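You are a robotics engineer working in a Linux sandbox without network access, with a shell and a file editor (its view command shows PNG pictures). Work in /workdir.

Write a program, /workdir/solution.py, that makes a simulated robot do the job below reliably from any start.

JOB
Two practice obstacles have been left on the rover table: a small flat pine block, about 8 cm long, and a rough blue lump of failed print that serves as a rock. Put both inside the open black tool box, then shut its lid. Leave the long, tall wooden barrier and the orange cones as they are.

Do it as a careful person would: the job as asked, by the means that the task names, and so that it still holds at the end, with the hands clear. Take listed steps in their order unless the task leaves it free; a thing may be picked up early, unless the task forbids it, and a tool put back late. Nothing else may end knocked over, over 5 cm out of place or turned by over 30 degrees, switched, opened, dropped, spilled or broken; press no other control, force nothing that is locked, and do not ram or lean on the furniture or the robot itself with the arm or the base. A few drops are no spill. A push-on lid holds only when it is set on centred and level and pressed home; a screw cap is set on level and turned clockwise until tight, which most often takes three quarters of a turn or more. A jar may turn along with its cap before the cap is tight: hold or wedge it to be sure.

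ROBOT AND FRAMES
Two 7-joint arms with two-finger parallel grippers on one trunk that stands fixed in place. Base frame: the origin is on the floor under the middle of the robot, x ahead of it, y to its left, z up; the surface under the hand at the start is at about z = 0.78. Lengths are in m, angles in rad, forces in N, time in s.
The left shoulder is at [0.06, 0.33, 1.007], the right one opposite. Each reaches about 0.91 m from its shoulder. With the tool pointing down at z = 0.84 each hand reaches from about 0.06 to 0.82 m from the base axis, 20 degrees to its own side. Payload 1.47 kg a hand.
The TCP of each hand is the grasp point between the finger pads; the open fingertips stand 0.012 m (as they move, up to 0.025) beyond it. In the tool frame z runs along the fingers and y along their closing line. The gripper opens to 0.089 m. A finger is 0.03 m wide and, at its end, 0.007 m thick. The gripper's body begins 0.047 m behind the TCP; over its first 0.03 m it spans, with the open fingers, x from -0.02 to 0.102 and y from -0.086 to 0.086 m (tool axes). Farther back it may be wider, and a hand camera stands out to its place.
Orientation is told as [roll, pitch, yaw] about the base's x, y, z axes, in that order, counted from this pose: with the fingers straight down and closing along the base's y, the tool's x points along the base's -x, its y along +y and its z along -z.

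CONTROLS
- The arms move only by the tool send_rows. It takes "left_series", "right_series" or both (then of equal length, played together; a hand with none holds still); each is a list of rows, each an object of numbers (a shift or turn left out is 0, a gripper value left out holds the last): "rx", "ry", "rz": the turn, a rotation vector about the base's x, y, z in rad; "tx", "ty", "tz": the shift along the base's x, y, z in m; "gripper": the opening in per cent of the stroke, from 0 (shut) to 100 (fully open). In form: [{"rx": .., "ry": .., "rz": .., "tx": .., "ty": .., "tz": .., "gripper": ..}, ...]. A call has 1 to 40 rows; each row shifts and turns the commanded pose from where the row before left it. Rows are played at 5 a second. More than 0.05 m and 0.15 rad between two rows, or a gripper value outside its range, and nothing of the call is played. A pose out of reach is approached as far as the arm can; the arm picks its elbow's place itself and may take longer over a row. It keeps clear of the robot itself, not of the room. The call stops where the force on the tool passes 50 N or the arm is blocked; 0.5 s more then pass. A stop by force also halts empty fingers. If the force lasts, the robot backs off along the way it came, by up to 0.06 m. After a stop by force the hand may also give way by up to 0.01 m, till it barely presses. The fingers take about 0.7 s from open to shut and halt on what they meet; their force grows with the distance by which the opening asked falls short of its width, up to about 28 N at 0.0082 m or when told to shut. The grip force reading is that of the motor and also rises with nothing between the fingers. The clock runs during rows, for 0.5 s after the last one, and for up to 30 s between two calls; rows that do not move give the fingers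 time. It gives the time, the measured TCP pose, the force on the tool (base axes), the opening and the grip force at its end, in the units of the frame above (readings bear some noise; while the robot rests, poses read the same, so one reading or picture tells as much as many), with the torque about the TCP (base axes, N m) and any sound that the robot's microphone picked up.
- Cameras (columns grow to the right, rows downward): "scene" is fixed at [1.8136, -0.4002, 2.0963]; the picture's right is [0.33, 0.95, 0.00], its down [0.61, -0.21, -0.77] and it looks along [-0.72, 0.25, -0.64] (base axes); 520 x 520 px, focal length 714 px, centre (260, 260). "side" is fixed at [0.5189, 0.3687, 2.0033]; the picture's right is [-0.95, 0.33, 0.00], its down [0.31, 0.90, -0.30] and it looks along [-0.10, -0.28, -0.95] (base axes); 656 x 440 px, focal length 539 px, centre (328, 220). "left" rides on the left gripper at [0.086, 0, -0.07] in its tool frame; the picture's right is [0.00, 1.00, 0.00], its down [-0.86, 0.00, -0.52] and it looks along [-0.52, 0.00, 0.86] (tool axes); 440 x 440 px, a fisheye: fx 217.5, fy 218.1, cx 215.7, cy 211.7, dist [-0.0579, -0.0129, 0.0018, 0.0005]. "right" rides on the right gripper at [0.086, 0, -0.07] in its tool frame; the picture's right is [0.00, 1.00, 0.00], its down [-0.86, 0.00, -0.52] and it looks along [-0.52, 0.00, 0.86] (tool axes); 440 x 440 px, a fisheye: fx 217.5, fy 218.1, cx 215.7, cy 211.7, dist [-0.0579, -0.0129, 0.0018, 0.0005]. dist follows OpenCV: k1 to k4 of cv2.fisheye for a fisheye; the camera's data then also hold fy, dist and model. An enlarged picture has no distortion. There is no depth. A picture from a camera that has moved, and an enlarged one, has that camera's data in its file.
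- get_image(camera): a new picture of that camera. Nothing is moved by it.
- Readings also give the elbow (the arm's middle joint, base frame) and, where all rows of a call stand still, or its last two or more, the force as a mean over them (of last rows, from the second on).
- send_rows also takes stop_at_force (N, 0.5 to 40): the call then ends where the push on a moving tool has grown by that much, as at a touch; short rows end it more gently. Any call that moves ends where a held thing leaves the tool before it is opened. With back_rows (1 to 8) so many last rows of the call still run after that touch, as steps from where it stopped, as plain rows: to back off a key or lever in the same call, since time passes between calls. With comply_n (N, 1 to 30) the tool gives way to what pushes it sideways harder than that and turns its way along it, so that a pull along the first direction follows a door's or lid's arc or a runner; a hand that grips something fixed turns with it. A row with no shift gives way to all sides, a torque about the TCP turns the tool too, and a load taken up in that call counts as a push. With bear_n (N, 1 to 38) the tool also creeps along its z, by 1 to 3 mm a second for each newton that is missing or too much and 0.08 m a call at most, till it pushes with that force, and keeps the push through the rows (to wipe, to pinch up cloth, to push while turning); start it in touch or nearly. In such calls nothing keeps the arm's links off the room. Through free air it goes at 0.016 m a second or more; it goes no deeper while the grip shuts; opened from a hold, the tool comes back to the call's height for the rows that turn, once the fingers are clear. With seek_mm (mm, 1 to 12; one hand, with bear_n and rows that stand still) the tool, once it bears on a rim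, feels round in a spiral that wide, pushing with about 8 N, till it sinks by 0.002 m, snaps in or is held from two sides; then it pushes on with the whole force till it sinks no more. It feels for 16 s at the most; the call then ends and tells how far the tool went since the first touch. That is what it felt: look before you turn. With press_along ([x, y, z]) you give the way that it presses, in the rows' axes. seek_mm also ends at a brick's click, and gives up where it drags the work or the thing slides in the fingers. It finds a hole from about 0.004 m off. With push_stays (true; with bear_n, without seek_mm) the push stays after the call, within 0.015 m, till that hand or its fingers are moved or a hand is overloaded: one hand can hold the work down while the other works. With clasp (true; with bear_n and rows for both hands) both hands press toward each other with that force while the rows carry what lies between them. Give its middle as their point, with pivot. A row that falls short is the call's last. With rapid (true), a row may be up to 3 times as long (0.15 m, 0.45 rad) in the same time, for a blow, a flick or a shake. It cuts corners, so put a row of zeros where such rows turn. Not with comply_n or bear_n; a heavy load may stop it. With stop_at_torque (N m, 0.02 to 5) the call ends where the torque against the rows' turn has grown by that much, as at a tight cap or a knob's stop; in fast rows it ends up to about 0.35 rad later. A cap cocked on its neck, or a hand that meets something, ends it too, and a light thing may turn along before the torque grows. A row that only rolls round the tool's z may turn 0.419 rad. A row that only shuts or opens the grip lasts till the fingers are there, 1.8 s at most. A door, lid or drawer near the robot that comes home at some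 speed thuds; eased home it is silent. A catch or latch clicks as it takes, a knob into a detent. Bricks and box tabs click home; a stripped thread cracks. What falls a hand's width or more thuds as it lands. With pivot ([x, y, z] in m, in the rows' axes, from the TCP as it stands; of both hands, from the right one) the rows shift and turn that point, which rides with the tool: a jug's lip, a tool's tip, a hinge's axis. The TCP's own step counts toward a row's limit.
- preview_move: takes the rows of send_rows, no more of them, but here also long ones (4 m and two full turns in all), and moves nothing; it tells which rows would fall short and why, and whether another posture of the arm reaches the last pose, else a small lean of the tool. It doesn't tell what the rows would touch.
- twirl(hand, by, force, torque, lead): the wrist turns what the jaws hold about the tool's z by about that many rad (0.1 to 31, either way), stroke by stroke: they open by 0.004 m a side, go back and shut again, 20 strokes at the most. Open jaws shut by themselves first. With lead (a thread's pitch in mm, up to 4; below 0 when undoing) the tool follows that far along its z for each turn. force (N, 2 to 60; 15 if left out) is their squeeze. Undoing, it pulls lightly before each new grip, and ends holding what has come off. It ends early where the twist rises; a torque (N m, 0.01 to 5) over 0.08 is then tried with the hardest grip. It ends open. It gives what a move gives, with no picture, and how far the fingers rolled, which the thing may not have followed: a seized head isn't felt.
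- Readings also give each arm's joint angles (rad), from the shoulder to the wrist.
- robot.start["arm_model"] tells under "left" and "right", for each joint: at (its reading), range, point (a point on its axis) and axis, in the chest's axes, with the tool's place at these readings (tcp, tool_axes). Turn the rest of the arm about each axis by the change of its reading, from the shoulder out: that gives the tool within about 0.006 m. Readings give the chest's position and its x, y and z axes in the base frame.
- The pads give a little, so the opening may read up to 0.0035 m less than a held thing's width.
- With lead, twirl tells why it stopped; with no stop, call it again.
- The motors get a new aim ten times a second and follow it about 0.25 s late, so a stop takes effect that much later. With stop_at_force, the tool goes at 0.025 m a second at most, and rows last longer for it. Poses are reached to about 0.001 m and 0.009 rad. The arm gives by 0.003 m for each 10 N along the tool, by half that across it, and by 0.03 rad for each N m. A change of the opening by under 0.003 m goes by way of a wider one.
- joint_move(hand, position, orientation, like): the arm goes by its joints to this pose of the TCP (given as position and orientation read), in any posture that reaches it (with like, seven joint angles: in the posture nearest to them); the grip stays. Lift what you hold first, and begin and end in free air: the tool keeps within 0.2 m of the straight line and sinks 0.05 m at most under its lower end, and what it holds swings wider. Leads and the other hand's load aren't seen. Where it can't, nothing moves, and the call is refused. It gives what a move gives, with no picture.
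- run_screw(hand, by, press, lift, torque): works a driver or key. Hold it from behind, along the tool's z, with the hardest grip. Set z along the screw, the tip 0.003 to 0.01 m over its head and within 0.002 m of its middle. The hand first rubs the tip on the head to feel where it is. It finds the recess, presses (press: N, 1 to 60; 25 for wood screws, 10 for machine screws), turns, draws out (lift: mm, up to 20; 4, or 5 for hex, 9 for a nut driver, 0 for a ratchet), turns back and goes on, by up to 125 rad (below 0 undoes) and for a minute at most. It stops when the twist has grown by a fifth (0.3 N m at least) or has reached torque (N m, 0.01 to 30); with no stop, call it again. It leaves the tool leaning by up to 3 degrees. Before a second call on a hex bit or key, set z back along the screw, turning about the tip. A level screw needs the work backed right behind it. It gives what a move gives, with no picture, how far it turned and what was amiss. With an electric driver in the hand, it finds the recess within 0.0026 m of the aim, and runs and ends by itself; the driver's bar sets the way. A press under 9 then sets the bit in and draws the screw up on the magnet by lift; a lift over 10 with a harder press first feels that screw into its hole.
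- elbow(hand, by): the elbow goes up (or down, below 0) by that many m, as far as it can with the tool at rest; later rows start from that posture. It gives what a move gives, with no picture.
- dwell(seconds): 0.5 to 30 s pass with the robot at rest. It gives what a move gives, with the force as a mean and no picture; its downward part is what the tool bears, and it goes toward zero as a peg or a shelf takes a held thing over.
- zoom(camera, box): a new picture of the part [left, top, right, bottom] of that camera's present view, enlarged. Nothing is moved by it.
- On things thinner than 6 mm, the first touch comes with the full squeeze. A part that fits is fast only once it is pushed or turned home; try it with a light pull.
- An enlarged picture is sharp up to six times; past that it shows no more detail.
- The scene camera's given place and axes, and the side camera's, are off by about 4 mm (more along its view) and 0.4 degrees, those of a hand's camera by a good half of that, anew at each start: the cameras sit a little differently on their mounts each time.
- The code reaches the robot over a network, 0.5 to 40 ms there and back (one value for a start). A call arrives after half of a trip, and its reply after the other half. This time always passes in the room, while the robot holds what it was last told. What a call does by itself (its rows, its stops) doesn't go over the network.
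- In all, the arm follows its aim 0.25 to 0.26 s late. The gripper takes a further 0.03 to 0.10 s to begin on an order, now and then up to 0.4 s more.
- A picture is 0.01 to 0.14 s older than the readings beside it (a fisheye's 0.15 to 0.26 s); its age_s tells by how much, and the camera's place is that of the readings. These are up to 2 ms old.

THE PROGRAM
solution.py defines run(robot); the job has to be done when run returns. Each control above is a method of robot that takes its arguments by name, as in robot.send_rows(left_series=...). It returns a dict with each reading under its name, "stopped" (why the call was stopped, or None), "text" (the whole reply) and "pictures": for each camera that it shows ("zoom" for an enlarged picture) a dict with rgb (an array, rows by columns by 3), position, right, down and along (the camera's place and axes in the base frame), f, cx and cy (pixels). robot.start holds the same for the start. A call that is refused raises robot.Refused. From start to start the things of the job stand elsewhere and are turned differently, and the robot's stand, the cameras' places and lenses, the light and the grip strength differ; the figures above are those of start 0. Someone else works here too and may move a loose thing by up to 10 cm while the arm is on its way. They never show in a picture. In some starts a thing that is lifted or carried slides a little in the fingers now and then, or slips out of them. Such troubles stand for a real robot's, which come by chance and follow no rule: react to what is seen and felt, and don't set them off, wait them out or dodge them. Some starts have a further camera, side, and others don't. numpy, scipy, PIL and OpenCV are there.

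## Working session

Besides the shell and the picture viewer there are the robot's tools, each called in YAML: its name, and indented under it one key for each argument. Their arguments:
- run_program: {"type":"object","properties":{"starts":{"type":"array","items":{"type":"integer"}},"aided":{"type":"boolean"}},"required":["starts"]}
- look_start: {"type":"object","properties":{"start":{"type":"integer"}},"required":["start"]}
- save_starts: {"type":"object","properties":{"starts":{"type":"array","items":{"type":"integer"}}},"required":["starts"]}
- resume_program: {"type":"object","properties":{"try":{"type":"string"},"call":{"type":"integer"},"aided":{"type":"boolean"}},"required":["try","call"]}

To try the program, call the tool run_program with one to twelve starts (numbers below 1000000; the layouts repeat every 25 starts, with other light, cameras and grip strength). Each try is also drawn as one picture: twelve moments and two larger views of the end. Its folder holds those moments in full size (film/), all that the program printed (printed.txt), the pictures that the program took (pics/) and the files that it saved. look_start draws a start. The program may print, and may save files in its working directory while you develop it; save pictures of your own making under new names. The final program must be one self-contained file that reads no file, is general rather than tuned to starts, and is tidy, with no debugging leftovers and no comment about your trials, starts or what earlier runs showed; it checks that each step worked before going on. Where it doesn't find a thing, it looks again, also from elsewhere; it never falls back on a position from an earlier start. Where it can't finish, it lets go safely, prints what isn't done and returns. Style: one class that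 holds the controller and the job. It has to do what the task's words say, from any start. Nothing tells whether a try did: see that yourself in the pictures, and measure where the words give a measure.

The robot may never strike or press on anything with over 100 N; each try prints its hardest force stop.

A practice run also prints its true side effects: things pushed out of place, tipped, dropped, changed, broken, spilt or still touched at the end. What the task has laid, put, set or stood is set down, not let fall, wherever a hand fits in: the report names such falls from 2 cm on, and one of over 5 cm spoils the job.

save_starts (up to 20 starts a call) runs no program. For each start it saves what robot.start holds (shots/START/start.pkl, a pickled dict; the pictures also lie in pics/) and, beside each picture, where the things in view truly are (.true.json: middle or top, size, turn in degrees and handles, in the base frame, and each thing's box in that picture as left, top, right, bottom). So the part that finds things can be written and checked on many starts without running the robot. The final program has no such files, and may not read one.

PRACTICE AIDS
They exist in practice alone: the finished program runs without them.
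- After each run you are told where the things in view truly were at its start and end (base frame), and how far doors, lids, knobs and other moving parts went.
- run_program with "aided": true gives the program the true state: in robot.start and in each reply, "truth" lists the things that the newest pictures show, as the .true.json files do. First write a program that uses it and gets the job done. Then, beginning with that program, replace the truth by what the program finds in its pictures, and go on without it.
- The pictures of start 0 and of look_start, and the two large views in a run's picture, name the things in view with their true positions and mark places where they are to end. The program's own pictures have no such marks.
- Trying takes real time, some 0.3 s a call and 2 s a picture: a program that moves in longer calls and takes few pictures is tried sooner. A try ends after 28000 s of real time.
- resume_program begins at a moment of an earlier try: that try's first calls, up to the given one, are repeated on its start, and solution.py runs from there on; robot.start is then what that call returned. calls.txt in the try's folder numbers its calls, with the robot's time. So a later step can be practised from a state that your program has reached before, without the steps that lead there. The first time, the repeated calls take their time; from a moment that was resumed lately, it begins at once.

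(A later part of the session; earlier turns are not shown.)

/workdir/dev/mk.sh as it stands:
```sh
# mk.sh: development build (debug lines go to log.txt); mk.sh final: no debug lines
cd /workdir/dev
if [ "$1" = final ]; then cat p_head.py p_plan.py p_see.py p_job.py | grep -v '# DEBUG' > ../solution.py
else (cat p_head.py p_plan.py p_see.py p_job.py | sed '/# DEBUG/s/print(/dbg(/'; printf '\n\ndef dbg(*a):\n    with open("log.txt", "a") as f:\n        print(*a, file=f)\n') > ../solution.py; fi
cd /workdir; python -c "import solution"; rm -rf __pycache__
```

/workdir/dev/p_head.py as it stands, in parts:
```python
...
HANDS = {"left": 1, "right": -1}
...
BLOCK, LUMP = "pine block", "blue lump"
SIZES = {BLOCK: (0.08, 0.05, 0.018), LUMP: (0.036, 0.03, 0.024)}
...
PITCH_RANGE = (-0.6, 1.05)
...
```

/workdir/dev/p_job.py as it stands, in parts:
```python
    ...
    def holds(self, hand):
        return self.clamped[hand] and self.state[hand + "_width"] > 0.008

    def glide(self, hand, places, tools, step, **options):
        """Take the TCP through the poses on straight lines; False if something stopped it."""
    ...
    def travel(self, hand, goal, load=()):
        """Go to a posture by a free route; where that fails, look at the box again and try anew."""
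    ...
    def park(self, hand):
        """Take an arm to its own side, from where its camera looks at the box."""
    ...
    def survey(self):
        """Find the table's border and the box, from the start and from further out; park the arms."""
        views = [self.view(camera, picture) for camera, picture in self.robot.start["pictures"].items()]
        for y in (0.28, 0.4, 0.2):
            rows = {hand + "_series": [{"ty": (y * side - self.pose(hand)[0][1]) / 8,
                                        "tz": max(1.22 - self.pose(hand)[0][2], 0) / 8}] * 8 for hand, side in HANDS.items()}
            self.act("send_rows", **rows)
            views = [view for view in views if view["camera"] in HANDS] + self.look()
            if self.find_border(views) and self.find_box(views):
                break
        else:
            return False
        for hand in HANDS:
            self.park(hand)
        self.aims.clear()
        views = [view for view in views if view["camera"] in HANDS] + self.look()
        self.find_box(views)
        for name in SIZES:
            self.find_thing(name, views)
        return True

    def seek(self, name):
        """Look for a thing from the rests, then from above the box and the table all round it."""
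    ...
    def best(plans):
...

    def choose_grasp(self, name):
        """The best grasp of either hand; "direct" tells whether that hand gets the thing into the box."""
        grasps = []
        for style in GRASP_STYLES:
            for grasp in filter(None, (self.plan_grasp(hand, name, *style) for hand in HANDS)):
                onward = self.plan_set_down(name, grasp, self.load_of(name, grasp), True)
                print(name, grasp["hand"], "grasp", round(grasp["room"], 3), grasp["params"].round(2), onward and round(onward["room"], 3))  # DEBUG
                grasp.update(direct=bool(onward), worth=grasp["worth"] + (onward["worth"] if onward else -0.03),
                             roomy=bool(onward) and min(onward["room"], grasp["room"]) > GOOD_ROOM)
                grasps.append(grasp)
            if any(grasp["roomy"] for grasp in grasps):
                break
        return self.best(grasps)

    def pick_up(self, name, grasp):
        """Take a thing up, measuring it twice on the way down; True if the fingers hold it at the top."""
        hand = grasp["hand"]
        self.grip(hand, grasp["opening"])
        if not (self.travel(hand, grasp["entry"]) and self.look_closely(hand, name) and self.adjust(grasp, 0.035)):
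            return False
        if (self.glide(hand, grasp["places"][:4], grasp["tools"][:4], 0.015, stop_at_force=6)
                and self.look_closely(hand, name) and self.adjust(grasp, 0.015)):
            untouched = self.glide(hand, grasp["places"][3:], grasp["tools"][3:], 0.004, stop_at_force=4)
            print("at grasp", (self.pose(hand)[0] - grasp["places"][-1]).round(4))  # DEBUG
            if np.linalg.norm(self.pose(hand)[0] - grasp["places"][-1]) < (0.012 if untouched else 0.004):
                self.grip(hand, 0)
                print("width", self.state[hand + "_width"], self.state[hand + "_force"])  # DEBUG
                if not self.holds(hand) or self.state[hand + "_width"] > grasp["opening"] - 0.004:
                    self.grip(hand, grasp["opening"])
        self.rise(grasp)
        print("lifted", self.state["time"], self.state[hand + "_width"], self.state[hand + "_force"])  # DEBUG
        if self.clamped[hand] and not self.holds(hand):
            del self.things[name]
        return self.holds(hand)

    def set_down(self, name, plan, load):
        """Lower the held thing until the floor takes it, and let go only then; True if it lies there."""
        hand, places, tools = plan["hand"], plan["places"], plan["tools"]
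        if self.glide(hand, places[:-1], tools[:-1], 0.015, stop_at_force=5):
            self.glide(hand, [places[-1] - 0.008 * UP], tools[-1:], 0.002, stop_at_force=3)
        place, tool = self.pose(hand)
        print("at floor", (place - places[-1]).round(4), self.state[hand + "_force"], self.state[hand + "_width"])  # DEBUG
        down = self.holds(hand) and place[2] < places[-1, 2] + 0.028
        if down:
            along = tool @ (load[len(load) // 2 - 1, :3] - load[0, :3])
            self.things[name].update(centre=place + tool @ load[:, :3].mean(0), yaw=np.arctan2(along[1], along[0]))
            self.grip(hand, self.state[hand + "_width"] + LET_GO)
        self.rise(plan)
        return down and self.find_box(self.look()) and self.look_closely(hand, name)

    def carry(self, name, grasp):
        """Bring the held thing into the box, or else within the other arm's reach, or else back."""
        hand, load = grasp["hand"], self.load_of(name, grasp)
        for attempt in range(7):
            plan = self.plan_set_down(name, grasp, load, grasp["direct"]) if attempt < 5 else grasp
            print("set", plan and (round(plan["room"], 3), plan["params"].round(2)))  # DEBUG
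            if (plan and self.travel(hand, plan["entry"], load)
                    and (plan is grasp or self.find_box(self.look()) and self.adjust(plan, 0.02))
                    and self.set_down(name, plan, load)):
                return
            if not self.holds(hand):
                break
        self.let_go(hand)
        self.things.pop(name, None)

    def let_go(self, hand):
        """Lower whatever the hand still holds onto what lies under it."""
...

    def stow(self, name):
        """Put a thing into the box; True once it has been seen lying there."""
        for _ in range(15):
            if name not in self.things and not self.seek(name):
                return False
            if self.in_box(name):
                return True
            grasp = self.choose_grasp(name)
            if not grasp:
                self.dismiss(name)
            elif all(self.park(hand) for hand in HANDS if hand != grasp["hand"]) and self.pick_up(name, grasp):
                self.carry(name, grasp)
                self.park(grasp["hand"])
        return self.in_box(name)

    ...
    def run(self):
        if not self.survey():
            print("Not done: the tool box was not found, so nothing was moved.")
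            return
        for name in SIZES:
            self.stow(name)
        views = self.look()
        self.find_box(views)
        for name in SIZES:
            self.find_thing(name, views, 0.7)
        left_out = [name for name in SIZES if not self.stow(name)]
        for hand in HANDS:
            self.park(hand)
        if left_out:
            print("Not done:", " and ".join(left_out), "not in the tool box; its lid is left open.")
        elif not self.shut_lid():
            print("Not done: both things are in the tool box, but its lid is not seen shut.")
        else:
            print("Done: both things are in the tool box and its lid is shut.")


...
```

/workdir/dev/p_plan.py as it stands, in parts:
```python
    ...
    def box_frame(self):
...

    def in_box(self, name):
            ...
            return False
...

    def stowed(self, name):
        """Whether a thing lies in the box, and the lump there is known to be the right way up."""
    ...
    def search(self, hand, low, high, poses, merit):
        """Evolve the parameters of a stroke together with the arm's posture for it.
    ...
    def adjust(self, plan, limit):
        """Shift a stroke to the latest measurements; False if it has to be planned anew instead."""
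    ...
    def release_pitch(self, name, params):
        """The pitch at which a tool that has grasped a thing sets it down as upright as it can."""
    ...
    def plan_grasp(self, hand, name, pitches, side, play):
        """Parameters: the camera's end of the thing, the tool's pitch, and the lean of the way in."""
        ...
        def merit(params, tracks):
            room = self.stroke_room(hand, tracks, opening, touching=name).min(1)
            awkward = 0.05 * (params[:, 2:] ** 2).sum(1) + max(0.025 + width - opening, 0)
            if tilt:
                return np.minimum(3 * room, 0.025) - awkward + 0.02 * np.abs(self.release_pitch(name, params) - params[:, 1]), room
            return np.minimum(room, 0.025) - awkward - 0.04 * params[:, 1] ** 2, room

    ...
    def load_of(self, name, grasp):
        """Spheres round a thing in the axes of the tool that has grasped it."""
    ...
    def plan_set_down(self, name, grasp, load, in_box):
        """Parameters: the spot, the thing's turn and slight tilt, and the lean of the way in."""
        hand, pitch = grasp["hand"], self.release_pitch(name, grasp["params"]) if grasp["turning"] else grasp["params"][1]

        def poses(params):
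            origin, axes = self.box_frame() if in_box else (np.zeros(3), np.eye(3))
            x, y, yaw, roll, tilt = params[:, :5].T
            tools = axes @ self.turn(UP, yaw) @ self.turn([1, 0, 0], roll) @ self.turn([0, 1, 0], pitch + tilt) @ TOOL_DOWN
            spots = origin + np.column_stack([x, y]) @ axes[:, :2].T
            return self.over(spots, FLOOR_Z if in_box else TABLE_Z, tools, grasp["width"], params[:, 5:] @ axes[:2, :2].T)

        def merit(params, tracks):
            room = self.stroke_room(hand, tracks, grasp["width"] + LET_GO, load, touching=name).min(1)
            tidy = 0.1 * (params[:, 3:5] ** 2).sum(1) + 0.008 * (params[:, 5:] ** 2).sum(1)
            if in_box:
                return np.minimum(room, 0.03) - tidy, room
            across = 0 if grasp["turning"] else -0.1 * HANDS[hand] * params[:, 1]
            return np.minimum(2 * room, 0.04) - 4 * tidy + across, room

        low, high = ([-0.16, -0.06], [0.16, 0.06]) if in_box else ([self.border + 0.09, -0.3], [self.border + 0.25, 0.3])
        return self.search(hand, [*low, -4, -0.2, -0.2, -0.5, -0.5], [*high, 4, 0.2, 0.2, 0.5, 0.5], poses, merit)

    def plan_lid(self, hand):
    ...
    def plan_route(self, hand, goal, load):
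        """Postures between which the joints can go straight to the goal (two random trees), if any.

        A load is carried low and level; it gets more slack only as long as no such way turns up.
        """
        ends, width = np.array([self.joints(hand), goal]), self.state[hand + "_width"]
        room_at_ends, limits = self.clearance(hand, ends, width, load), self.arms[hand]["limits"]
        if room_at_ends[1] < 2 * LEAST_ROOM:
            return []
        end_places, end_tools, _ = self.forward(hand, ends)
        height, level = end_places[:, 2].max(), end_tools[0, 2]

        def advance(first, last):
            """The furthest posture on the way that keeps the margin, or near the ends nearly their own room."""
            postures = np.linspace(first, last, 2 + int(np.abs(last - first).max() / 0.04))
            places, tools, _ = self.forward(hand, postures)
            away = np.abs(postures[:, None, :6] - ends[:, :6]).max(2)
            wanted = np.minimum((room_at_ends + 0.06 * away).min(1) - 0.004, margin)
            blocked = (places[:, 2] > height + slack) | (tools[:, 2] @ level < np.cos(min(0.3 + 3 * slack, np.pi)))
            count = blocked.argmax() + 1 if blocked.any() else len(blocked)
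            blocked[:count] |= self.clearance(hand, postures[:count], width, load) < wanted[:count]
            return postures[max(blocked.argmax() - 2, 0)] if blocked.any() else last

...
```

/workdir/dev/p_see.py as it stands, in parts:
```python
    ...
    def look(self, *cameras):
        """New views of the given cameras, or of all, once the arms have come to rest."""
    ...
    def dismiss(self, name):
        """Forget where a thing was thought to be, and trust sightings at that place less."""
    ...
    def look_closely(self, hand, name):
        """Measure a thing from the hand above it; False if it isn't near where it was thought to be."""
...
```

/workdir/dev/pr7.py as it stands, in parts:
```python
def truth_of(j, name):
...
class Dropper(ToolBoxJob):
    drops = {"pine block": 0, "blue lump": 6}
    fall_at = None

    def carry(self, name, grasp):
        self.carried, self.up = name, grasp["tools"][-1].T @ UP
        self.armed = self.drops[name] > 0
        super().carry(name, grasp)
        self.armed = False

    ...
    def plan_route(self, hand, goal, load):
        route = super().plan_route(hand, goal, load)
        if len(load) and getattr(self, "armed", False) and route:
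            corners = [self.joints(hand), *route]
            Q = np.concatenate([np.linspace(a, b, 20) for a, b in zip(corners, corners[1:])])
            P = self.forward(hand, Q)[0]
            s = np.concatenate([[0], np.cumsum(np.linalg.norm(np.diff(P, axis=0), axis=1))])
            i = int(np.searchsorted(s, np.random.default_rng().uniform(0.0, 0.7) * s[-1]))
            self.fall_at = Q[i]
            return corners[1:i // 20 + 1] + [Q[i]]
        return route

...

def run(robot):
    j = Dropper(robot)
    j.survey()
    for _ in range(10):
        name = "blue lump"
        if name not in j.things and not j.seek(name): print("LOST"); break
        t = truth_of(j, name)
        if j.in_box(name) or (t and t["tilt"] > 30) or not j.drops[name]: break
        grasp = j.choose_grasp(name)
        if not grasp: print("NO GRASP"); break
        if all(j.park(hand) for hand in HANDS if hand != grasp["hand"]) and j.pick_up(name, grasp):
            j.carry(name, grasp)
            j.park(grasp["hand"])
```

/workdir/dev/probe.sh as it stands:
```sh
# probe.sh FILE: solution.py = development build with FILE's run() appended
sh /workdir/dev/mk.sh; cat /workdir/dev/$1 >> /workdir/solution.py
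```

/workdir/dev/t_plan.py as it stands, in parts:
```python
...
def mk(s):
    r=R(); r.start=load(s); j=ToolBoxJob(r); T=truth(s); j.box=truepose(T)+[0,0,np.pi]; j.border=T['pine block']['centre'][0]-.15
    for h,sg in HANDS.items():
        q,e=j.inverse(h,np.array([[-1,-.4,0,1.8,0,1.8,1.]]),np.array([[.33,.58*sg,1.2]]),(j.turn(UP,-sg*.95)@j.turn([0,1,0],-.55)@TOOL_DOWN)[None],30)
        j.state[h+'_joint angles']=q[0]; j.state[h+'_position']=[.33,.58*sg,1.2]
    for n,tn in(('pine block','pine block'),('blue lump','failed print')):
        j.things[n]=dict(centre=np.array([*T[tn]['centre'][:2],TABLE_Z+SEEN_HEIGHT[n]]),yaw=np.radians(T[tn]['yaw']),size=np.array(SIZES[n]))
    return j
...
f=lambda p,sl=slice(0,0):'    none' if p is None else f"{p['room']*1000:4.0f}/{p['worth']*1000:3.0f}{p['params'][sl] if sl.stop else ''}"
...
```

```bash
cd /workdir/dev; python - <<'E'
def sub(f,a,b):
    s=open(f).read(); assert s.count(a)==1,(f,a,s.count(a)); open(f,'w').write(s.replace(a,b))
sub('p_plan.py','''            across = 0 if grasp["turning"] else -0.1 * HANDS[hand] * params[:, 1]
            return np.minimum(2 * room, 0.04) - 4 * tidy + across, room
''','''            from_box = np.minimum(np.linalg.norm(params[:, :2] - self.box[:2], axis=1), 0.42)
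            across = 0 if grasp["turning"] else np.minimum(-HANDS[hand] * params[:, 1], 0.15)
            return np.minimum(2 * room, 0.08) - 4 * tidy + 0.1 * (from_box + across), room
''')
sub('p_plan.py','''        height, level = end_places[:, 2].max(), end_tools[0, 2]
''','''        height, level = end_places[:, 2].max(), end_tools[0, 2]
        lean = 0.25 + np.arccos(np.clip(end_tools[1, 2] @ level, -1, 1))
''')
sub('p_plan.py','np.cos(min(0.3 + 3 * slack, np.pi))','np.cos(min(lean + 3 * slack, np.pi))')

sub('p_job.py','''        """The best grasp of either hand; "direct" tells whether that hand gets the thing into the box."""
        grasps = []
''','''        """The best grasp of either hand; "direct" tells whether that hand gets the thing into the box.

        A tipped lump is first stood up on the table.
        """
        if self.things[name]["tilt"]:
            grasp = self.best(self.plan_grasp(hand, name, PITCH_RANGE, 1, play) for hand in HANDS for play in (0.04, 0.018))
            print(name, "turn", grasp and (grasp["hand"], round(grasp["room"], 3), grasp["params"].round(2), self.release_pitch(name, grasp["params"]).round(2)))  # DEBUG
            return grasp and dict(grasp, direct=False)
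        grasps = []
''')
sub('p_job.py','''    def pick_up(self, name, grasp):
''','''    def confirm(self, name, grasp, limit):
        """Measure a thing from where the hand is; True if the grasp, adjusted to that, is still the one to take."""
        return (self.look_closely(grasp["hand"], name) and not self.stowed(name)
                and grasp["turning"] == (self.things[name]["tilt"] > 0) and self.adjust(grasp, limit))

    def lose(self, name):
        """Forget a thing that has left the fingers unseen; the lump may have come to lie tipped."""
        self.things.pop(name, None)
        self.upset |= name == LUMP

    def pick_up(self, name, grasp):
''')
sub('p_job.py','''self.travel(hand, grasp["entry"]) and self.look_closely(hand, name) and self.adjust(grasp, 0.035)):''','''self.travel(hand, grasp["entry"]) and self.confirm(name, grasp, 0.035)):''')
sub('p_job.py','''        if (self.glide(hand, grasp["places"][:4], grasp["tools"][:4], 0.015, stop_at_force=6)
                and self.look_closely(hand, name) and self.adjust(grasp, 0.015)):''','''        if self.glide(hand, grasp["places"][:4], grasp["tools"][:4], 0.015, stop_at_force=6) and self.confirm(name, grasp, 0.015):''')
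sub('p_job.py','''            del self.things[name]
''','''            self.lose(name)
''')
sub('p_job.py','''        self.let_go(hand)
        self.things.pop(name, None)
''','''        self.let_go(hand)
        self.lose(name)
''')
sub('p_job.py','''yaw=np.arctan2(along[1], along[0]))
''','''yaw=np.arctan2(along[1], along[0]), views=[])
''')
sub('p_job.py','''        for _ in range(15):
            if name not in self.things and not self.seek(name):
                return False
            if self.in_box(name):
                return True
            grasp = self.choose_grasp(name)
            if not grasp:
                self.dismiss(name)
''','''        for _ in range(25):
            if name not in self.things and not self.seek(name):
                return False
            if self.stowed(name):
                return True
            grasp = self.choose_grasp(name)
            if not grasp:
                self.dismiss(name)
''')
E
sed -n '/def stow(/,/def lower_lid/p' p_job.py
```

```text
    def stow(self, name):
        """Put a thing into the box; True once it has been seen lying there."""
        for _ in range(25):
            if name not in self.things and not self.seek(name):
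                return False
            if self.stowed(name):
                return True
            grasp = self.choose_grasp(name)
            if not grasp:
                self.dismiss(name)
            elif all(self.park(hand) for hand in HANDS if hand != grasp["hand"]) and self.pick_up(name, grasp):
                self.carry(name, grasp)
                self.park(grasp["hand"])
        return self.in_box(name)

    def lower_lid(self, plan):
```

```bash
cd /workdir/dev; python - <<'E'
def sub(f,a,b):
    s=open(f).read(); assert s.count(a)==1,(f,a,s.count(a)); open(f,'w').write(s.replace(a,b))
sub('p_job.py','''        for _ in range(25):
''','''        for attempt in range(25):
''')
sub('p_job.py','''            if not grasp:
                self.dismiss(name)
''','''            righting = self.in_box(name) or self.things[name]["tilt"] > 0
            if righting and (not grasp or attempt > 15):
                print("The lump may lie tipped and can't be stood up; it is taken as it lies.")
                self.upset, self.things[name]["tilt"] = False, 0
            elif not grasp:
                self.dismiss(name)
''')
sub('p_job.py','''        if self.glide(hand, grasp["places"][:4], grasp["tools"][:4], 0.015, stop_at_force=6) and self.confirm(name, grasp, 0.015):
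''','''        ready = (self.glide(hand, grasp["places"][:4], grasp["tools"][:4], 0.015, stop_at_force=6)
                 and self.confirm(name, grasp, 0.015))
        if ready:
''')
sub('p_job.py','''        if self.clamped[hand] and not self.holds(hand):
            self.lose(name)''','''        if ready and not self.holds(hand):
            self.lose(name)''')
sub('p_job.py','''        """Forget a thing that has left the fingers unseen; the lump may have come to lie tipped."""''','''        """Forget a thing that has got away from the fingers; the lump may have come to lie tipped."""''')
sub('p_job.py','''        for name in SIZES:
            self.stow(name)
        views = self.look()
''','''        for name in SIZES:
            self.stow(name)
        self.park_both()
        views = self.look()
''')
sub('p_job.py','''        left_out = [name for name in SIZES if not self.stow(name)]
        for hand in HANDS:
            self.park(hand)
''','''        left_out = [name for name in SIZES if not self.stow(name)]
        self.park_both()
''')
sub('p_job.py','''        for hand in HANDS:
            self.park(hand)
        self.aims.clear()''','''        self.park_both()
        self.aims.clear()''')
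sub('p_job.py','''        for hand in HANDS:
            self.park(hand)
        views = self.look()''','''        self.park_both()
        views = self.look()''')
sub('p_job.py','''        return True

    # ------------------------------------------------------------------ the job
''','''        return True

    def park_both(self):
        for hand in HANDS:
            self.park(hand)

    # ------------------------------------------------------------------ the job
''')
sub('t_plan.py','size=np.array(SIZES[n]))','size=np.array(SIZES[n]),tilt=0,views=[])')
E
cat > t_turn.py <<'E'
from t_plan import *
rng=np.random.default_rng(int(sys.argv[1]))
for s in map(int,sys.argv[2:]):
  for where in ('table','box'):
    j=mk(s); t=time.time(); n=LUMP; th=j.things[n]
    o,a=j.box_frame()
    del j.things[BLOCK]
    if where=='box': th['centre']=o+a@[rng.uniform(-.12,.12),rng.uniform(-.04,.04),.795]
    th.update(yaw=rng.uniform(-np.pi,np.pi),tilt=np.radians(rng.choice([92,114,132,170]))); j.upset=True
    g=j.choose_grasp(n)
    if not g: print(s,where,'NO GRASP',th['centre'],flush=True); continue
    ld=j.load_of(n,g); p=j.plan_set_down(n,g,ld,False); h=g['hand']
    o=f"{s:2} {where:5} tilt {th['tilt']:.2f} {h[0]} g {f(g,slice(0,2))} op {g['opening']:.3f} turn {abs(j.release_pitch(n,g['params'])-g['params'][1]):.2f} s {f(p,slice(0,5))}"
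    if p:
        j.state[h+'_width']=g['opening']; r1=j.plan_route(h,g['entry'],()); j.state[h+'_joint angles']=g['entry']; j.state[h+'_width']=g['width']; r2=j.plan_route(h,p['entry'],ld)
        o+=f" r{len(r1)}{len(r2)}"
    print(o,round(time.time()-t),flush=True)
E
export OMP_NUM_THREADS=1 OPENBLAS_NUM_THREADS=1; (python t_turn.py 1 0 1 2 3 4 5 6 7 8 9 > /tmp/a.txt 2>&1 &  python t_turn.py 2 10 11 12 13 14 15 16 17 18 19 > /tmp/b.txt 2>&1; wait); cat /tmp/a.txt /tmp/b.txt
```

```text
 0 table tilt 2.97 r g    9/ 42[0.89 0.29] op 0.070 turn 0.89 s   40/116[ 0.36 -0.25  3.13  0.    0.12] r45 7
0 box NO GRASP [0.68 0.14 0.8 ]
 1 table tilt 1.99 r g    8/ 54[-0.87 -0.44] op 0.070 turn 1.49 s   31/ 88[ 0.4  -0.27 -0.86 -0.   -0.2 ] r34 6
 1 box   tilt 2.97 r g   13/ 42[-0.55  0.19] op 0.070 turn 0.86 s   31/ 88[ 0.4  -0.27 -0.86 -0.   -0.2 ] r12 5
2 table NO GRASP [0.28 0.25 0.78]
2 box NO GRASP [0.67 0.23 0.8 ]
 3 table tilt 2.97 r g    8/ 54[-0.92 -0.39] op 0.070 turn 1.44 s   31/ 88[ 0.38 -0.23 -0.7  -0.   -0.2 ] r33 6
 3 box   tilt 1.61 r g    1/  3[-0.4   0.67] op 0.048 turn 0.38 s   31/ 88[ 0.38 -0.23 -0.7  -0.   -0.2 ] r13 6
 4 table tilt 1.61 l g   31/ 57[-0.86 -0.56] op 0.070 turn 1.61 s   31/ 88[ 0.28 -0.29  0.31 -0.01 -0.2 ] r51 6
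4 box NO GRASP [ 0.71 -0.04  0.8 ]
 5 table tilt 1.99 r g   23/ 58[-0.98 -0.6 ] op 0.070 turn 1.65 s   31/ 88[ 0.31 -0.29 -1.01  0.02 -0.2 ] r62 6
 5 box   tilt 2.30 r g   -1/  9[-0.91 -0.01] op 0.048 turn 1.06 s   31/ 88[ 0.31 -0.29 -1.01  0.02 -0.2 ] r14 6
 6 table tilt 1.99 r g    8/ 57[-0.08 -0.6 ] op 0.070 turn 1.65 s   31/ 88[ 0.39 -0.27 -0.56 -0.   -0.2 ] r12 6
 6 box   tilt 1.61 r g    0/  7[0.89 0.12] op 0.048 turn 0.72 s   40/116[ 0.3   0.04 -1.92  0.    0.12] r14 5
 7 table tilt 1.99 r g   25/ 58[-0.64 -0.6 ] op 0.070 turn 1.65 s   31/ 88[ 0.28  0.17 -0.2   0.01 -0.2 ] r31 6
 7 box   tilt 1.61 r g    8/ 45[-0.32 -0.04] op 0.070 turn 1.09 s   31/ 88[ 0.28  0.17 -0.2   0.01 -0.2 ] r32 5
8 table NO GRASP [0.27 0.3  0.78]
8 box NO GRASP [0.74 0.02 0.8 ]
 9 table tilt 2.30 l g   11/ 42[-0.59  0.16] op 0.070 turn 0.89 s   31/ 88[ 0.3   0.17  0.69 -0.   -0.2 ] r13 5
 9 box   tilt 2.30 l g    6/ 18[-0.75  0.72] op 0.048 turn 0.33 s   31/ 88[ 0.3   0.17  0.69 -0.   -0.2 ] r13 5
10 table tilt 1.61 l g   10/ 53[0.61 1.05] op 0.070 turn 1.61 s   40/120[ 0.31 -0.06  2.94 -0.01  0.08] r11 6
10 box NO GRASP [0.81 0.04 0.8 ]
11 table tilt 2.97 l g   10/ 58[0.49 1.05] op 0.070 turn 1.65 s   40/116[ 0.36 -0.1   3.65  0.    0.12] r22 6
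11 box   tilt 1.61 l g    8/ 54[-0.81 -0.5 ] op 0.070 turn 1.55 s   31/ 88[ 0.33 -0.3   0.81  0.   -0.2 ] r43 5
12 table tilt 1.99 r g   25/ 58[-0.57 -0.6 ] op 0.070 turn 1.65 s   31/ 88[ 0.34 -0.01  0.26 -0.   -0.2 ] r32 6
12 box   tilt 1.61 r g    8/ 36[0.95 0.02] op 0.070 turn 0.62 s   40/116[ 0.34 -0.18  3.84  0.    0.12] r41 6
13 table tilt 2.97 r g   15/ 58[-0.51 -0.6 ] op 0.070 turn 1.65 s   31/ 88[ 0.4  -0.28 -0.9   0.   -0.2 ] r33 6
13 box   tilt 2.97 r g    9/ 37[-0.59  0.06] op 0.048 turn 0.99 s   31/ 88[ 0.4  -0.28 -0.9   0.   -0.2 ] r12 6
14 table tilt 2.30 l g   22/ 56[-0.31 -0.6 ] op 0.070 turn 1.65 s   31/ 88[ 0.29  0.08  0.14 -0.   -0.2 ] r12 6
14 box NO GRASP [ 0.77 -0.12  0.8 ]
15 table tilt 1.61 l g   14/ 57[-0.61 -0.58] op 0.070 turn 1.61 s   34/ 93[ 0.34 -0.3   0.83 -0.01 -0.2 ] r11 6
15 box NO GRASP [0.78 0.05 0.8 ]
16 table tilt 1.99 l g   25/ 58[-0.01 -0.6 ] op 0.070 turn 1.65 s   31/ 88[ 0.28 -0.28  1.22  0.   -0.2 ] r14 7
16 box   tilt 2.97 l g    8/ 42[0.92 0.39] op 0.070 turn 0.99 s   40/116[ 0.36 -0.17  1.27  0.    0.12] r110 8
17 table tilt 2.30 l g    9/ 46[-0.54 -0.3 ] op 0.070 turn 1.35 s   31/ 88[ 0.29 -0.3   0.35  0.   -0.2 ] r14 5
17 box NO GRASP [0.61 0.07 0.8 ]
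18 table tilt 1.99 l g    8/ 54[-0.56 -0.49] op 0.070 turn 1.54 s   31/ 88[ 0.28 -0.3   0.82 -0.01 -0.2 ] r14 6
18 box   tilt 2.30 r g    8/ 43[-0.95  0.15] op 0.070 turn 0.90 s   31/ 87[ 0.28  0.14 -1.24 -0.01 -0.2 ] r15 6
19 table tilt 2.97 r g   28/ 56[-0.14 -0.56] op 0.070 turn 1.61 s   31/ 88[ 0.45 -0.3  -0.8   0.   -0.2 ] r23 6
19 box   tilt 2.30 r g   -2/ -2[-0.83  0.48] op 0.048 turn 0.57 s   31/ 88[ 0.45 -0.3  -0.8   0.   -0.2 ] r43 6
```

```bash
cd /workdir/dev; python - <<'E'
def sub(f,a,b):
    s=open(f).read(); assert s.count(a)==1,(f,a,s.count(a)); open(f,'w').write(s.replace(a,b))
sub('p_plan.py','''                return np.minimum(3 * room, 0.025) - awkward + 0.02 * np.abs(self.release_pitch(name, params) - params[:, 1]), room
''','''                righted = side * np.abs(self.release_pitch(name, params) - params[:, 1])
                return np.minimum(3 * room, 0.025) - awkward + 0.02 * righted, room
''')
sub('p_plan.py','''np.minimum(2 * room, 0.08) - 4 * tidy + 0.1''','''np.minimum(2 * room, 0.08) - tidy + 0.1''')
sub('p_plan.py','''        low, high = ([-0.16, -0.06], [0.16, 0.06]) if in_box else ([self.border + 0.09, -0.3], [self.border + 0.25, 0.3])
        return self.search(hand, [*low, -4, -0.2, -0.2, -0.5, -0.5], [*high, 4, 0.2, 0.2, 0.5, 0.5], poses, merit)
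''','''        middle = np.array([0 if in_box else self.border + 0.17, 0, 0, 0, 0, 0, 0])
        span = np.array([0.16, 0.06, 4, 0.2, 0.2, 0.5, 0.5] if in_box else [0.08, 0.3, 4, 0.02, 0.02, 0.3, 0.3])
        return self.search(hand, middle - span, middle + span, poses, merit)
''')
sub('p_job.py','''            grasp = self.best(self.plan_grasp(hand, name, PITCH_RANGE, 1, play) for hand in HANDS for play in (0.04, 0.018))
''','''            grasp = self.best(self.plan_grasp(hand, name, PITCH_RANGE, side, play)
                              for hand in HANDS for side in (0, 1) for play in (0.04, 0.018))
''')
E
export OMP_NUM_THREADS=1 OPENBLAS_NUM_THREADS=1; (python t_turn.py 1 0 1 2 3 4 5 6 7 8 9 > /tmp/a.txt 2>&1 &  python t_turn.py 2 10 11 12 13 14 15 16 17 18 19 > /tmp/b.txt 2>&1; wait); cat /tmp/a.txt /tmp/b.txt | cut -c1-120
```

```text
 0 table tilt 2.97 r g    8/ 42[0.95 0.29] op 0.070 turn 0.89 s   28/ 97[ 0.37 -0.2  -3.09  0.01  0.02] r44 11
 0 box   tilt 2.97 l g    9/ 24[0.35 0.43] op 0.076 turn 1.03 s   27/ 97[ 0.33  0.26 -2.73  0.01  0.02] r12 9
 1 table tilt 1.99 r g    9/ 54[-0.46 -0.44] op 0.070 turn 1.49 s   12/ 66[ 0.41 -0.3  -0.54  0.   -0.02] r23 11
 1 box   tilt 2.97 r g   13/ 42[-0.31  0.19] op 0.070 turn 0.86 s   12/ 66[ 0.41 -0.3  -0.54  0.   -0.02] r13 8
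 2 table tilt 2.97 r g   10/ 25[ 0.39 -0.01] op 0.076 turn 0.59 s   27/ 97[ 0.37 -0.29 -2.99  0.01  0.02] r43 10
 2 box   tilt 2.30 l g    3/  9[-0.66  0.  ] op 0.076 turn 1.05 s   12/ 65[ 0.47 -0.22  3.71  0.01 -0.02] r15 17
 3 table tilt 2.97 r g    8/ 54[-0.33 -0.39] op 0.070 turn 1.44 s   12/ 66[ 0.43 -0.28 -0.49  0.   -0.02] r23 11
 3 box   tilt 1.61 r g    1/  3[-0.32  0.67] op 0.048 turn 0.38 s   12/ 66[ 0.43 -0.28 -0.49  0.   -0.02] r13 9
 4 table tilt 1.61 l g   31/ 57[-0.36 -0.56] op 0.070 turn 1.61 s   12/ 66[ 0.39  0.3   0.5   0.02 -0.02] r33 10
 4 box   tilt 1.99 r g    5/ 14[ 0.13 -0.18] op 0.076 turn 0.42 s   27/ 97[ 0.3  -0.17 -2.62  0.    0.02] r11 8
 5 table tilt 1.99 r g   23/ 58[-1.  -0.6] op 0.070 turn 1.65 s   12/ 65[ 0.3  -0.29 -1.28 -0.   -0.02] r32 10
 5 box   tilt 2.30 r g    8/ 25[-0.44  0.36] op 0.076 turn 0.69 s   12/ 65[ 0.31 -0.3  -1.31 -0.01 -0.02] r12 9
 6 table tilt 1.99 r g    8/ 57[-0.46 -0.6 ] op 0.070 turn 1.65 s   12/ 66[ 0.43 -0.28 -0.51  0.01 -0.02] r12 10
 6 box   tilt 1.61 r g    0/  7[0.46 0.12] op 0.048 turn 0.72 s   28/ 97[ 0.32 -0.14 -2.57  0.    0.02] r11 8
 7 table tilt 1.99 r g   25/ 58[-0.36 -0.6 ] op 0.070 turn 1.65 s   12/ 65[ 0.28  0.3  -0.37  0.02 -0.02] r41 10
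 7 box   tilt 1.61 r g   10/ 45[-0.95 -0.04] op 0.070 turn 1.09 s   12/ 65[ 0.28  0.3  -0.37  0.02 -0.02] r43 9
 8 table tilt 2.97 r g   -2/-13[0.89 0.64] op 0.054 turn 1.24 s   29/100[ 0.36 -0.3  -1.8   0.01  0.02] r23 10
8 box NO GRASP [0.74 0.02 0.8 ]
 9 table tilt 2.30 l g    9/ 42[-0.19  0.17] op 0.070 turn 0.88 s   12/ 66[ 0.29  0.18  0.25 -0.   -0.02] r12 9
 9 box   tilt 2.30 l g    6/ 18[-0.76  0.71] op 0.048 turn 0.34 s   12/ 66[ 0.29  0.18  0.25 -0.   -0.02] r13 8
10 table tilt 1.61 l g   10/ 53[0.98 1.05] op 0.070 turn 1.61 s   33/108[0.31 0.2  2.69 0.   0.02] r11 10
10 box   tilt 1.99 l g    8/ 24[-0.72  0.43] op 0.076 turn 0.62 s   12/ 65[ 0.3   0.2   0.4   0.   -0.02] r12 8
11 table tilt 2.97 l g   10/ 58[0.78 1.05] op 0.070 turn 1.65 s   28/ 97[ 0.35 -0.1  -3.77 -0.01  0.02] r31 10
11 box   tilt 1.61 l g    8/ 54[-0.82 -0.49] op 0.070 turn 1.54 s   12/ 66[ 0.39 -0.21  0.44 -0.   -0.02] r23 8
12 table tilt 1.99 r g   25/ 58[-0.82 -0.6 ] op 0.070 turn 1.65 s   12/ 66[ 0.33  0.05  0.41  0.01 -0.02] r32 10
12 box   tilt 1.61 r g    8/ 36[0.97 0.02] op 0.070 turn 0.62 s   28/ 97[ 0.34  0.04 -2.38 -0.01  0.02] r42 8
13 table tilt 2.97 r g   15/ 58[-0.18 -0.6 ] op 0.070 turn 1.65 s   12/ 66[ 0.43 -0.29 -0.53  0.01 -0.02] r33 10
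13 box   tilt 2.97 r g    9/ 37[-0.92  0.06] op 0.048 turn 0.99 s   12/ 66[ 0.43 -0.29 -0.53  0.01 -0.02] r12 9
14 table tilt 2.30 l g   24/ 56[-0.52 -0.6 ] op 0.070 turn 1.65 s   12/ 66[ 0.38  0.18  0.53 -0.01 -0.02] r13 10
14 box   tilt 2.30 r g    8/ 24[0.57 0.26] op 0.076 turn 0.86 s   27/ 97[ 0.31 -0.12 -2.47 -0.01  0.02] r14 8
15 table tilt 1.61 l g   14/ 57[-0.32 -0.56] op 0.070 turn 1.61 s   13/ 68[ 0.33  0.22  0.54  0.   -0.02] r11 9
15 box   tilt 1.99 l g    8/ 25[0.08 0.42] op 0.076 turn 1.02 s   27/ 97[ 0.34  0.25 -3.52  0.01  0.02] r12 8
16 table tilt 1.99 l g   25/ 58[-0.52 -0.6 ] op 0.070 turn 1.65 s   12/ 65[ 0.3   0.29  0.69 -0.   -0.02] r11 9
16 box   tilt 2.97 l g    8/ 42[0.47 0.39] op 0.070 turn 0.99 s   28/ 97[ 0.34 -0.14  1.48  0.01  0.02] r17 11
17 table tilt 2.30 l g   12/ 45[-0.36 -0.3 ] op 0.070 turn 1.35 s   12/ 65[ 0.33 -0.22  0.28 -0.01 -0.02] r13 9
17 box   tilt 2.30 l g    4/ 11[ 0.53 -0.05] op 0.076 turn 0.55 s   27/ 97[ 0.36 -0.28 -1.32  0.01  0.02] r32 10
18 table tilt 1.99 l g    9/ 54[-0.97 -0.48] op 0.070 turn 1.53 s   12/ 66[ 0.28  0.16  0.24 -0.   -0.02] r15 10
18 box   tilt 2.30 r g    8/ 43[-0.54  0.15] op 0.070 turn 0.90 s   12/ 65[ 0.29 -0.3  -1.23 -0.01 -0.02] r13 10
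19 table tilt 2.97 r g   26/ 56[-0.43 -0.56] op 0.070 turn 1.61 s   12/ 66[ 0.46 -0.29 -0.21  0.   -0.02] r24 11
19 box   tilt 2.30 l g    9/ 25[0.36 0.42] op 0.076 turn 1.02 s   27/ 97[ 0.36  0.28 -3.58  0.01  0.02] r12 10
```

```bash
cd /workdir/dev; sed -n '1,/^def run/p' pr7.py | sed '$d' > pr8.py; python - <<'E'
s=open('/workdir/dev/pr8.py').read()
s=s.replace('"blue lump": 6}','"blue lump": 4}').replace('uniform(0.0, 0.7)','uniform(0.0, 1.0)')
s=s.replace('''            return False
        return ok
''','''            if not t or t["tilt"] > 30: self.drops[self.carried] = 0
            return False
        return ok

    def set_down(self, name, plan, load):
        before = truth_of(self, name) if self.upset else None
        ok = super().set_down(name, plan, load)
        if name == LUMP:
            t = truth_of(self, name)
            print("SET", round(self.state["time"]), ok, before and before["tilt"], "->", t and (t["centre"], t["tilt"]))
        return ok
''')
s+='''def run(robot):
    Dropper(robot).run()
'''
open('/workdir/dev/pr8.py','w').write(s)
E
sh probe.sh pr8.py; tail -5 ../solution.py
```

```text
        return ok


def run(robot):
    Dropper(robot).run()
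```

run_program:
  starts: [1,3,5,13,14,18]
  aided: true

```text
start 1: the program ran to its end; ended at 644 s after 435 calls; force stops 0; side effects: none; picture: runs/023_start1/film.png
truly, at the start (base frame, m): pine block middle [0.34, -0.25, 0.789], turned -180.0 degrees; tool box top [0.732, -0.008, 0.784], turned 39.0 degrees; failed print middle [0.385, 0.202, 0.792], turned -77.0 degrees; tool box lid middle [0.623, 0.129, 0.997], turned to 105.0 degrees (shut 0.0, open 105.0)
truly, at the end (base frame, m): tool box lid middle [0.732, -0.006, 0.947], turned to -0.0 degrees (shut 0.0, open 105.0); rover power switch middle [0.342, 0.704, 0.836], turned to -12.0 degrees (shut -12.0, open 12.0); rover go button middle [0.4, 0.695, 0.838], slid to -0.0 (shut 0.0, open 0.003); rover right wheel middle [0.307, 0.71, 0.812], turned to 0.0 degrees (shut 0.0, open 360.0); rover mode dial middle [0.375, 0.785, 0.844], turned to 0.0 degrees (shut 0.0, open 60.0); rover middle [0.375, 0.739, 0.807], turned 0.0 degrees; rover left wheel middle [0.443, 0.71, 0.812], turned to 0.0 degrees (shut 0.0, open 360.0); marker cone middle [0.37, -0.75, 0.824], turned -95.0 degrees
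truly, parts that move: tool box lid turns from 0 (shut) to 105 (open) degrees: 105 at the start, -0 to 105 on the way, -0 at the end; rover go button slides from 0 (shut) to 3 (open) mm: -0 at the start, -0 to -0 on the way, -0 at the end; rover power switch turns from -12 (shut) to 12 (open) degrees: -12 at the start, -12 to -12 on the way, -12 at the end; rover right wheel turns from 0 (shut) to 360 (open) degrees: 0 at the start, 0 to 0 on the way, 0 at the end; rover left wheel turns from 0 (shut) to 360 (open) degrees: 0 at the start, 0 to 0 on the way, 0 at the end; rover mode dial turns from 0 (shut) to 60 (open) degrees: 0 at the start, 0 to 0 on the way, 0 at the end
DROP blue lump [0.35 0.05 0.98] tilt 2 -> ([0.352, 0.036, 0.792], 0)
DROP blue lump [0.35 0.03 0.96] tilt 0 -> ([0.355, 0.014, 0.792], 0)
DROP blue lump [ 0.55 -0.12  1.  ] tilt 0 -> ([0.51, -0.136, 0.792], 175)
SET 404 True 151 -> ([0.305, -0.199, 0.791], 114)
SET 482 True 23 -> ([0.307, -0.018, 0.792], 0)
SET 561 True None -> ([0.735, 0.0, 0.796], 0)
Done: both things are in the tool box and its lid is shut.

start 3: the program ran to its end; ended at 486 s after 300 calls; force stops 0; side effects: none; picture: runs/023_start3/film.png
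truly, at the start (base frame, m): pine block middle [0.34, -0.2, 0.789], turned 180.0 degrees; tool box top [0.748, 0.037, 0.784], turned 84.0 degrees; failed print middle [0.373, 0.223, 0.792], turned 65.0 degrees; tool box lid middle [0.574, 0.055, 0.997], turned to 105.0 degrees (shut 0.0, open 105.0)
truly, at the end (base frame, m): tool box lid middle [0.751, 0.037, 0.947], turned to -0.0 degrees (shut 0.0, open 105.0); rover power switch middle [0.342, 0.754, 0.836], turned to -12.0 degrees (shut -12.0, open 12.0); rover go button middle [0.4, 0.745, 0.838], slid to -0.0 (shut 0.0, open 0.003); marker cone middle [0.37, -0.7, 0.824], turned -95.0 degrees; rover right wheel middle [0.307, 0.76, 0.812], turned to 0.0 degrees (shut 0.0, open 360.0); rover mode dial middle [0.375, 0.835, 0.844], turned to 0.0 degrees (shut 0.0, open 60.0); rover middle [0.375, 0.789, 0.807], turned 0.0 degrees; rover left wheel middle [0.443, 0.76, 0.812], turned to 0.0 degrees (shut 0.0, open 360.0)
truly, parts that move: tool box lid turns from 0 (shut) to 105 (open) degrees: 105 at the start, -0 to 105 on the way, -0 at the end; rover go button slides from 0 (shut) to 3 (open) mm: -0 at the start, -0 to -0 on the way, -0 at the end; rover power switch turns from -12 (shut) to 12 (open) degrees: -12 at the start, -12 to -12 on the way, -12 at the end; rover right wheel turns from 0 (shut) to 360 (open) degrees: 0 at the start, 0 to 0 on the way, 0 at the end; rover mode dial turns from 0 (shut) to 60 (open) degrees: 0 at the start, 0 to 0 on the way, 0 at the end; rover left wheel turns from 0 (shut) to 360 (open) degrees: 0 at the start, 0 to 0 on the way, 0 at the end
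DROP blue lump [0.39 0.09 0.98] tilt 1 -> ([0.405, 0.132, 0.791], 114)
SET 277 True 31 -> ([0.381, -0.182, 0.792], 0)
SET 419 True None -> ([0.782, 0.165, 0.796], 0)
Done: both things are in the tool box and its lid is shut.

start 5: the program ran to its end; ended at 464 s after 310 calls; force stops 0; side effects: none; picture: runs/023_start5/film.png
truly, at the start (base frame, m): pine block middle [0.34, -0.2, 0.789], turned -180.0 degrees; tool box top [0.643, -0.022, 0.784], turned 19.0 degrees; failed print middle [0.302, 0.21, 0.792], turned 7.0 degrees; tool box lid middle [0.586, 0.143, 0.997], turned to 105.0 degrees (shut 0.0, open 105.0)
truly, at the end (base frame, m): tool box lid middle [0.643, -0.025, 0.947], turned to -0.0 degrees (shut 0.0, open 105.0); rover power switch middle [0.342, 0.754, 0.836], turned to -12.0 degrees (shut -12.0, open 12.0); rover go button middle [0.4, 0.745, 0.838], slid to -0.0 (shut 0.0, open 0.003); marker cone middle [0.37, -0.7, 0.824], turned -95.0 degrees; rover right wheel middle [0.307, 0.76, 0.812], turned to 0.0 degrees (shut 0.0, open 360.0); rover mode dial middle [0.375, 0.835, 0.844], turned to 0.0 degrees (shut 0.0, open 60.0); rover middle [0.375, 0.789, 0.807], turned 0.0 degrees; rover left wheel middle [0.443, 0.76, 0.812], turned to 0.0 degrees (shut 0.0, open 360.0)
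truly, parts that move: tool box lid turns from 0 (shut) to 105 (open) degrees: 105 at the start, -0 to 105 on the way, -0 at the end; rover go button slides from 0 (shut) to 3 (open) mm: -0 at the start, -0 to -0 on the way, -0 at the end; rover power switch turns from -12 (shut) to 12 (open) degrees: -12 at the start, -12 to -12 on the way, -12 at the end; rover right wheel turns from 0 (shut) to 360 (open) degrees: 0 at the start, 0 to 0 on the way, 0 at the end; rover mode dial turns from 0 (shut) to 60 (open) degrees: 0 at the start, 0 to 0 on the way, 0 at the end; rover left wheel turns from 0 (shut) to 360 (open) degrees: 0 at the start, 0 to 0 on the way, 0 at the end
DROP blue lump [ 0.38 -0.1   0.98] tilt 0 -> ([0.38, -0.122, 0.791], 114)
SET 299 True 42 -> ([0.331, -0.304, 0.792], 0)
SET 401 True None -> ([0.63, -0.008, 0.796], 0)
Done: both things are in the tool box and its lid is shut.

start 13: the program ran to its end; ended at 479 s after 317 calls; force stops 0; side effects: none; picture: runs/023_start13/film.png
truly, at the start (base frame, m): pine block middle [0.34, -0.15, 0.789], turned 180.0 degrees; tool box top [0.705, 0.058, 0.784], turned 69.0 degrees; failed print middle [0.336, 0.298, 0.792], turned 94.0 degrees; tool box lid middle [0.541, 0.119, 0.997], turned to 105.0 degrees (shut 0.0, open 105.0)
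truly, at the end (base frame, m): tool box lid middle [0.706, 0.057, 0.947], turned to -0.0 degrees (shut 0.0, open 105.0); marker cone middle [0.37, -0.65, 0.824], turned -95.0 degrees; rover go button middle [0.4, 0.795, 0.838], slid to -0.0 (shut 0.0, open 0.003); rover power switch middle [0.342, 0.804, 0.836], turned to -12.0 degrees (shut -12.0, open 12.0)
truly, parts that move: tool box lid turns from 0 (shut) to 105 (open) degrees: 105 at the start, -0 to 105 on the way, -0 at the end; rover go button slides from 0 (shut) to 3 (open) mm: -0 at the start, -0 to -0 on the way, -0 at the end; rover power switch turns from -12 (shut) to 12 (open) degrees: -12 at the start, -12 to -12 on the way, -12 at the end
DROP blue lump [ 0.33 -0.01  0.98] tilt 2 -> ([0.423, 0.009, 0.791], 114)
SET 254 True 21 -> ([0.3, -0.256, 0.792], 0)
SET 404 True None -> ([0.629, -0.04, 0.796], 0)
Done: both things are in the tool box and its lid is shut.

start 14: the program ran to its end; ended at 743 s after 435 calls; force stops 0; side effects: none; picture: runs/023_start14/film.png
truly, at the start (base frame, m): pine block middle [0.34, -0.25, 0.789], turned 180.0 degrees; tool box top [0.781, -0.021, 0.784], turned 70.0 degrees; failed print middle [0.479, 0.237, 0.792], turned 28.0 degrees; tool box lid middle [0.617, 0.038, 0.997], turned to 105.0 degrees (shut 0.0, open 105.0)
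truly, at the end (base frame, m): tool box lid middle [0.782, -0.023, 0.947], turned to -0.0 degrees (shut 0.0, open 105.0); rover power switch middle [0.342, 0.704, 0.836], turned to -12.0 degrees (shut -12.0, open 12.0); rover go button middle [0.4, 0.695, 0.838], slid to -0.0 (shut 0.0, open 0.003); rover right wheel middle [0.307, 0.71, 0.812], turned to 0.0 degrees (shut 0.0, open 360.0); rover mode dial middle [0.375, 0.785, 0.844], turned to 0.0 degrees (shut 0.0, open 60.0); rover middle [0.375, 0.739, 0.807], turned 0.0 degrees; rover left wheel middle [0.443, 0.71, 0.812], turned to 0.0 degrees (shut 0.0, open 360.0); marker cone middle [0.37, -0.75, 0.824], turned -95.0 degrees
truly, parts that move: tool box lid turns from 0 (shut) to 105 (open) degrees: 105 at the start, -0 to 105 on the way, -0 at the end; rover go button slides from 0 (shut) to 3 (open) mm: -0 at the start, -0 to -0 on the way, -0 at the end; rover power switch turns from -12 (shut) to 12 (open) degrees: -12 at the start, -12 to -12 on the way, -12 at the end; rover right wheel turns from 0 (shut) to 360 (open) degrees: 0 at the start, 0 to 0 on the way, 0 at the end; rover mode dial turns from 0 (shut) to 60 (open) degrees: 0 at the start, 0 to 0 on the way, 0 at the end; rover left wheel turns from 0 (shut) to 360 (open) degrees: 0 at the start, 0 to 0 on the way, 0 at the end
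DROP blue lump [0.47 0.12 1.  ] tilt 2 -> ([0.581, 0.288, 0.791], 114)
SET 525 True 22 -> ([0.392, 0.293, 0.792], 0)
SET 674 True None -> ([0.721, -0.13, 0.796], 0)
Done: both things are in the tool box and its lid is shut.

start 18: the program ran to its end; ended at 654 s after 406 calls; force stops 0; side effects: none; picture: runs/023_start18/film.png
truly, at the start (base frame, m): pine block middle [0.34, -0.25, 0.789], turned -180.0 degrees; tool box top [0.655, -0.049, 0.784], turned 12.0 degrees; failed print middle [0.291, 0.276, 0.792], turned -11.0 degrees; tool box lid middle [0.619, 0.122, 0.997], turned to 105.0 degrees (shut 0.0, open 105.0)
truly, at the end (base frame, m): tool box lid middle [0.655, -0.049, 0.947], turned to -0.0 degrees (shut 0.0, open 105.0); rover power switch middle [0.342, 0.704, 0.836], turned to -12.0 degrees (shut -12.0, open 12.0); rover go button middle [0.4, 0.695, 0.838], slid to -0.0 (shut 0.0, open 0.003); rover right wheel middle [0.307, 0.71, 0.812], turned to 0.0 degrees (shut 0.0, open 360.0); rover mode dial middle [0.375, 0.785, 0.844], turned to 0.0 degrees (shut 0.0, open 60.0); rover middle [0.375, 0.739, 0.807], turned 0.0 degrees; rover left wheel middle [0.443, 0.71, 0.812], turned to 0.0 degrees (shut 0.0, open 360.0); marker cone middle [0.37, -0.75, 0.824], turned -95.0 degrees
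truly, parts that move: tool box lid turns from 0 (shut) to 105 (open) degrees: 105 at the start, -0 to 105 on the way, -0 at the end; rover go button slides from 0 (shut) to 3 (open) mm: -0 at the start, -0 to -0 on the way, -0 at the end; rover power switch turns from -12 (shut) to 12 (open) degrees: -12 at the start, -12 to -12 on the way, -12 at the end; rover right wheel turns from 0 (shut) to 360 (open) degrees: 0 at the start, 0 to 0 on the way, 0 at the end; rover left wheel turns from 0 (shut) to 360 (open) degrees: 0 at the start, 0 to 0 on the way, 0 at the end; rover mode dial turns from 0 (shut) to 60 (open) degrees: 0 at the start, 0 to 0 on the way, 0 at the end
DROP blue lump [0.32 0.17 0.99] tilt 2 -> ([0.303, 0.177, 0.792], 0)
DROP blue lump [ 0.41 -0.1   0.99] tilt 1 -> ([0.415, -0.105, 0.792], 0)
DROP blue lump [ 0.38 -0.08  0.98] tilt 0 -> ([0.438, -0.147, 0.792], 175)
SET 435 True 130 -> ([0.297, -0.272, 0.791], 114)
SET 515 True 44 -> ([0.31, 0.231, 0.792], 0)
SET 594 True None -> ([0.657, -0.05, 0.796], 0)
Done: both things are in the tool box and its lid is shut.
```

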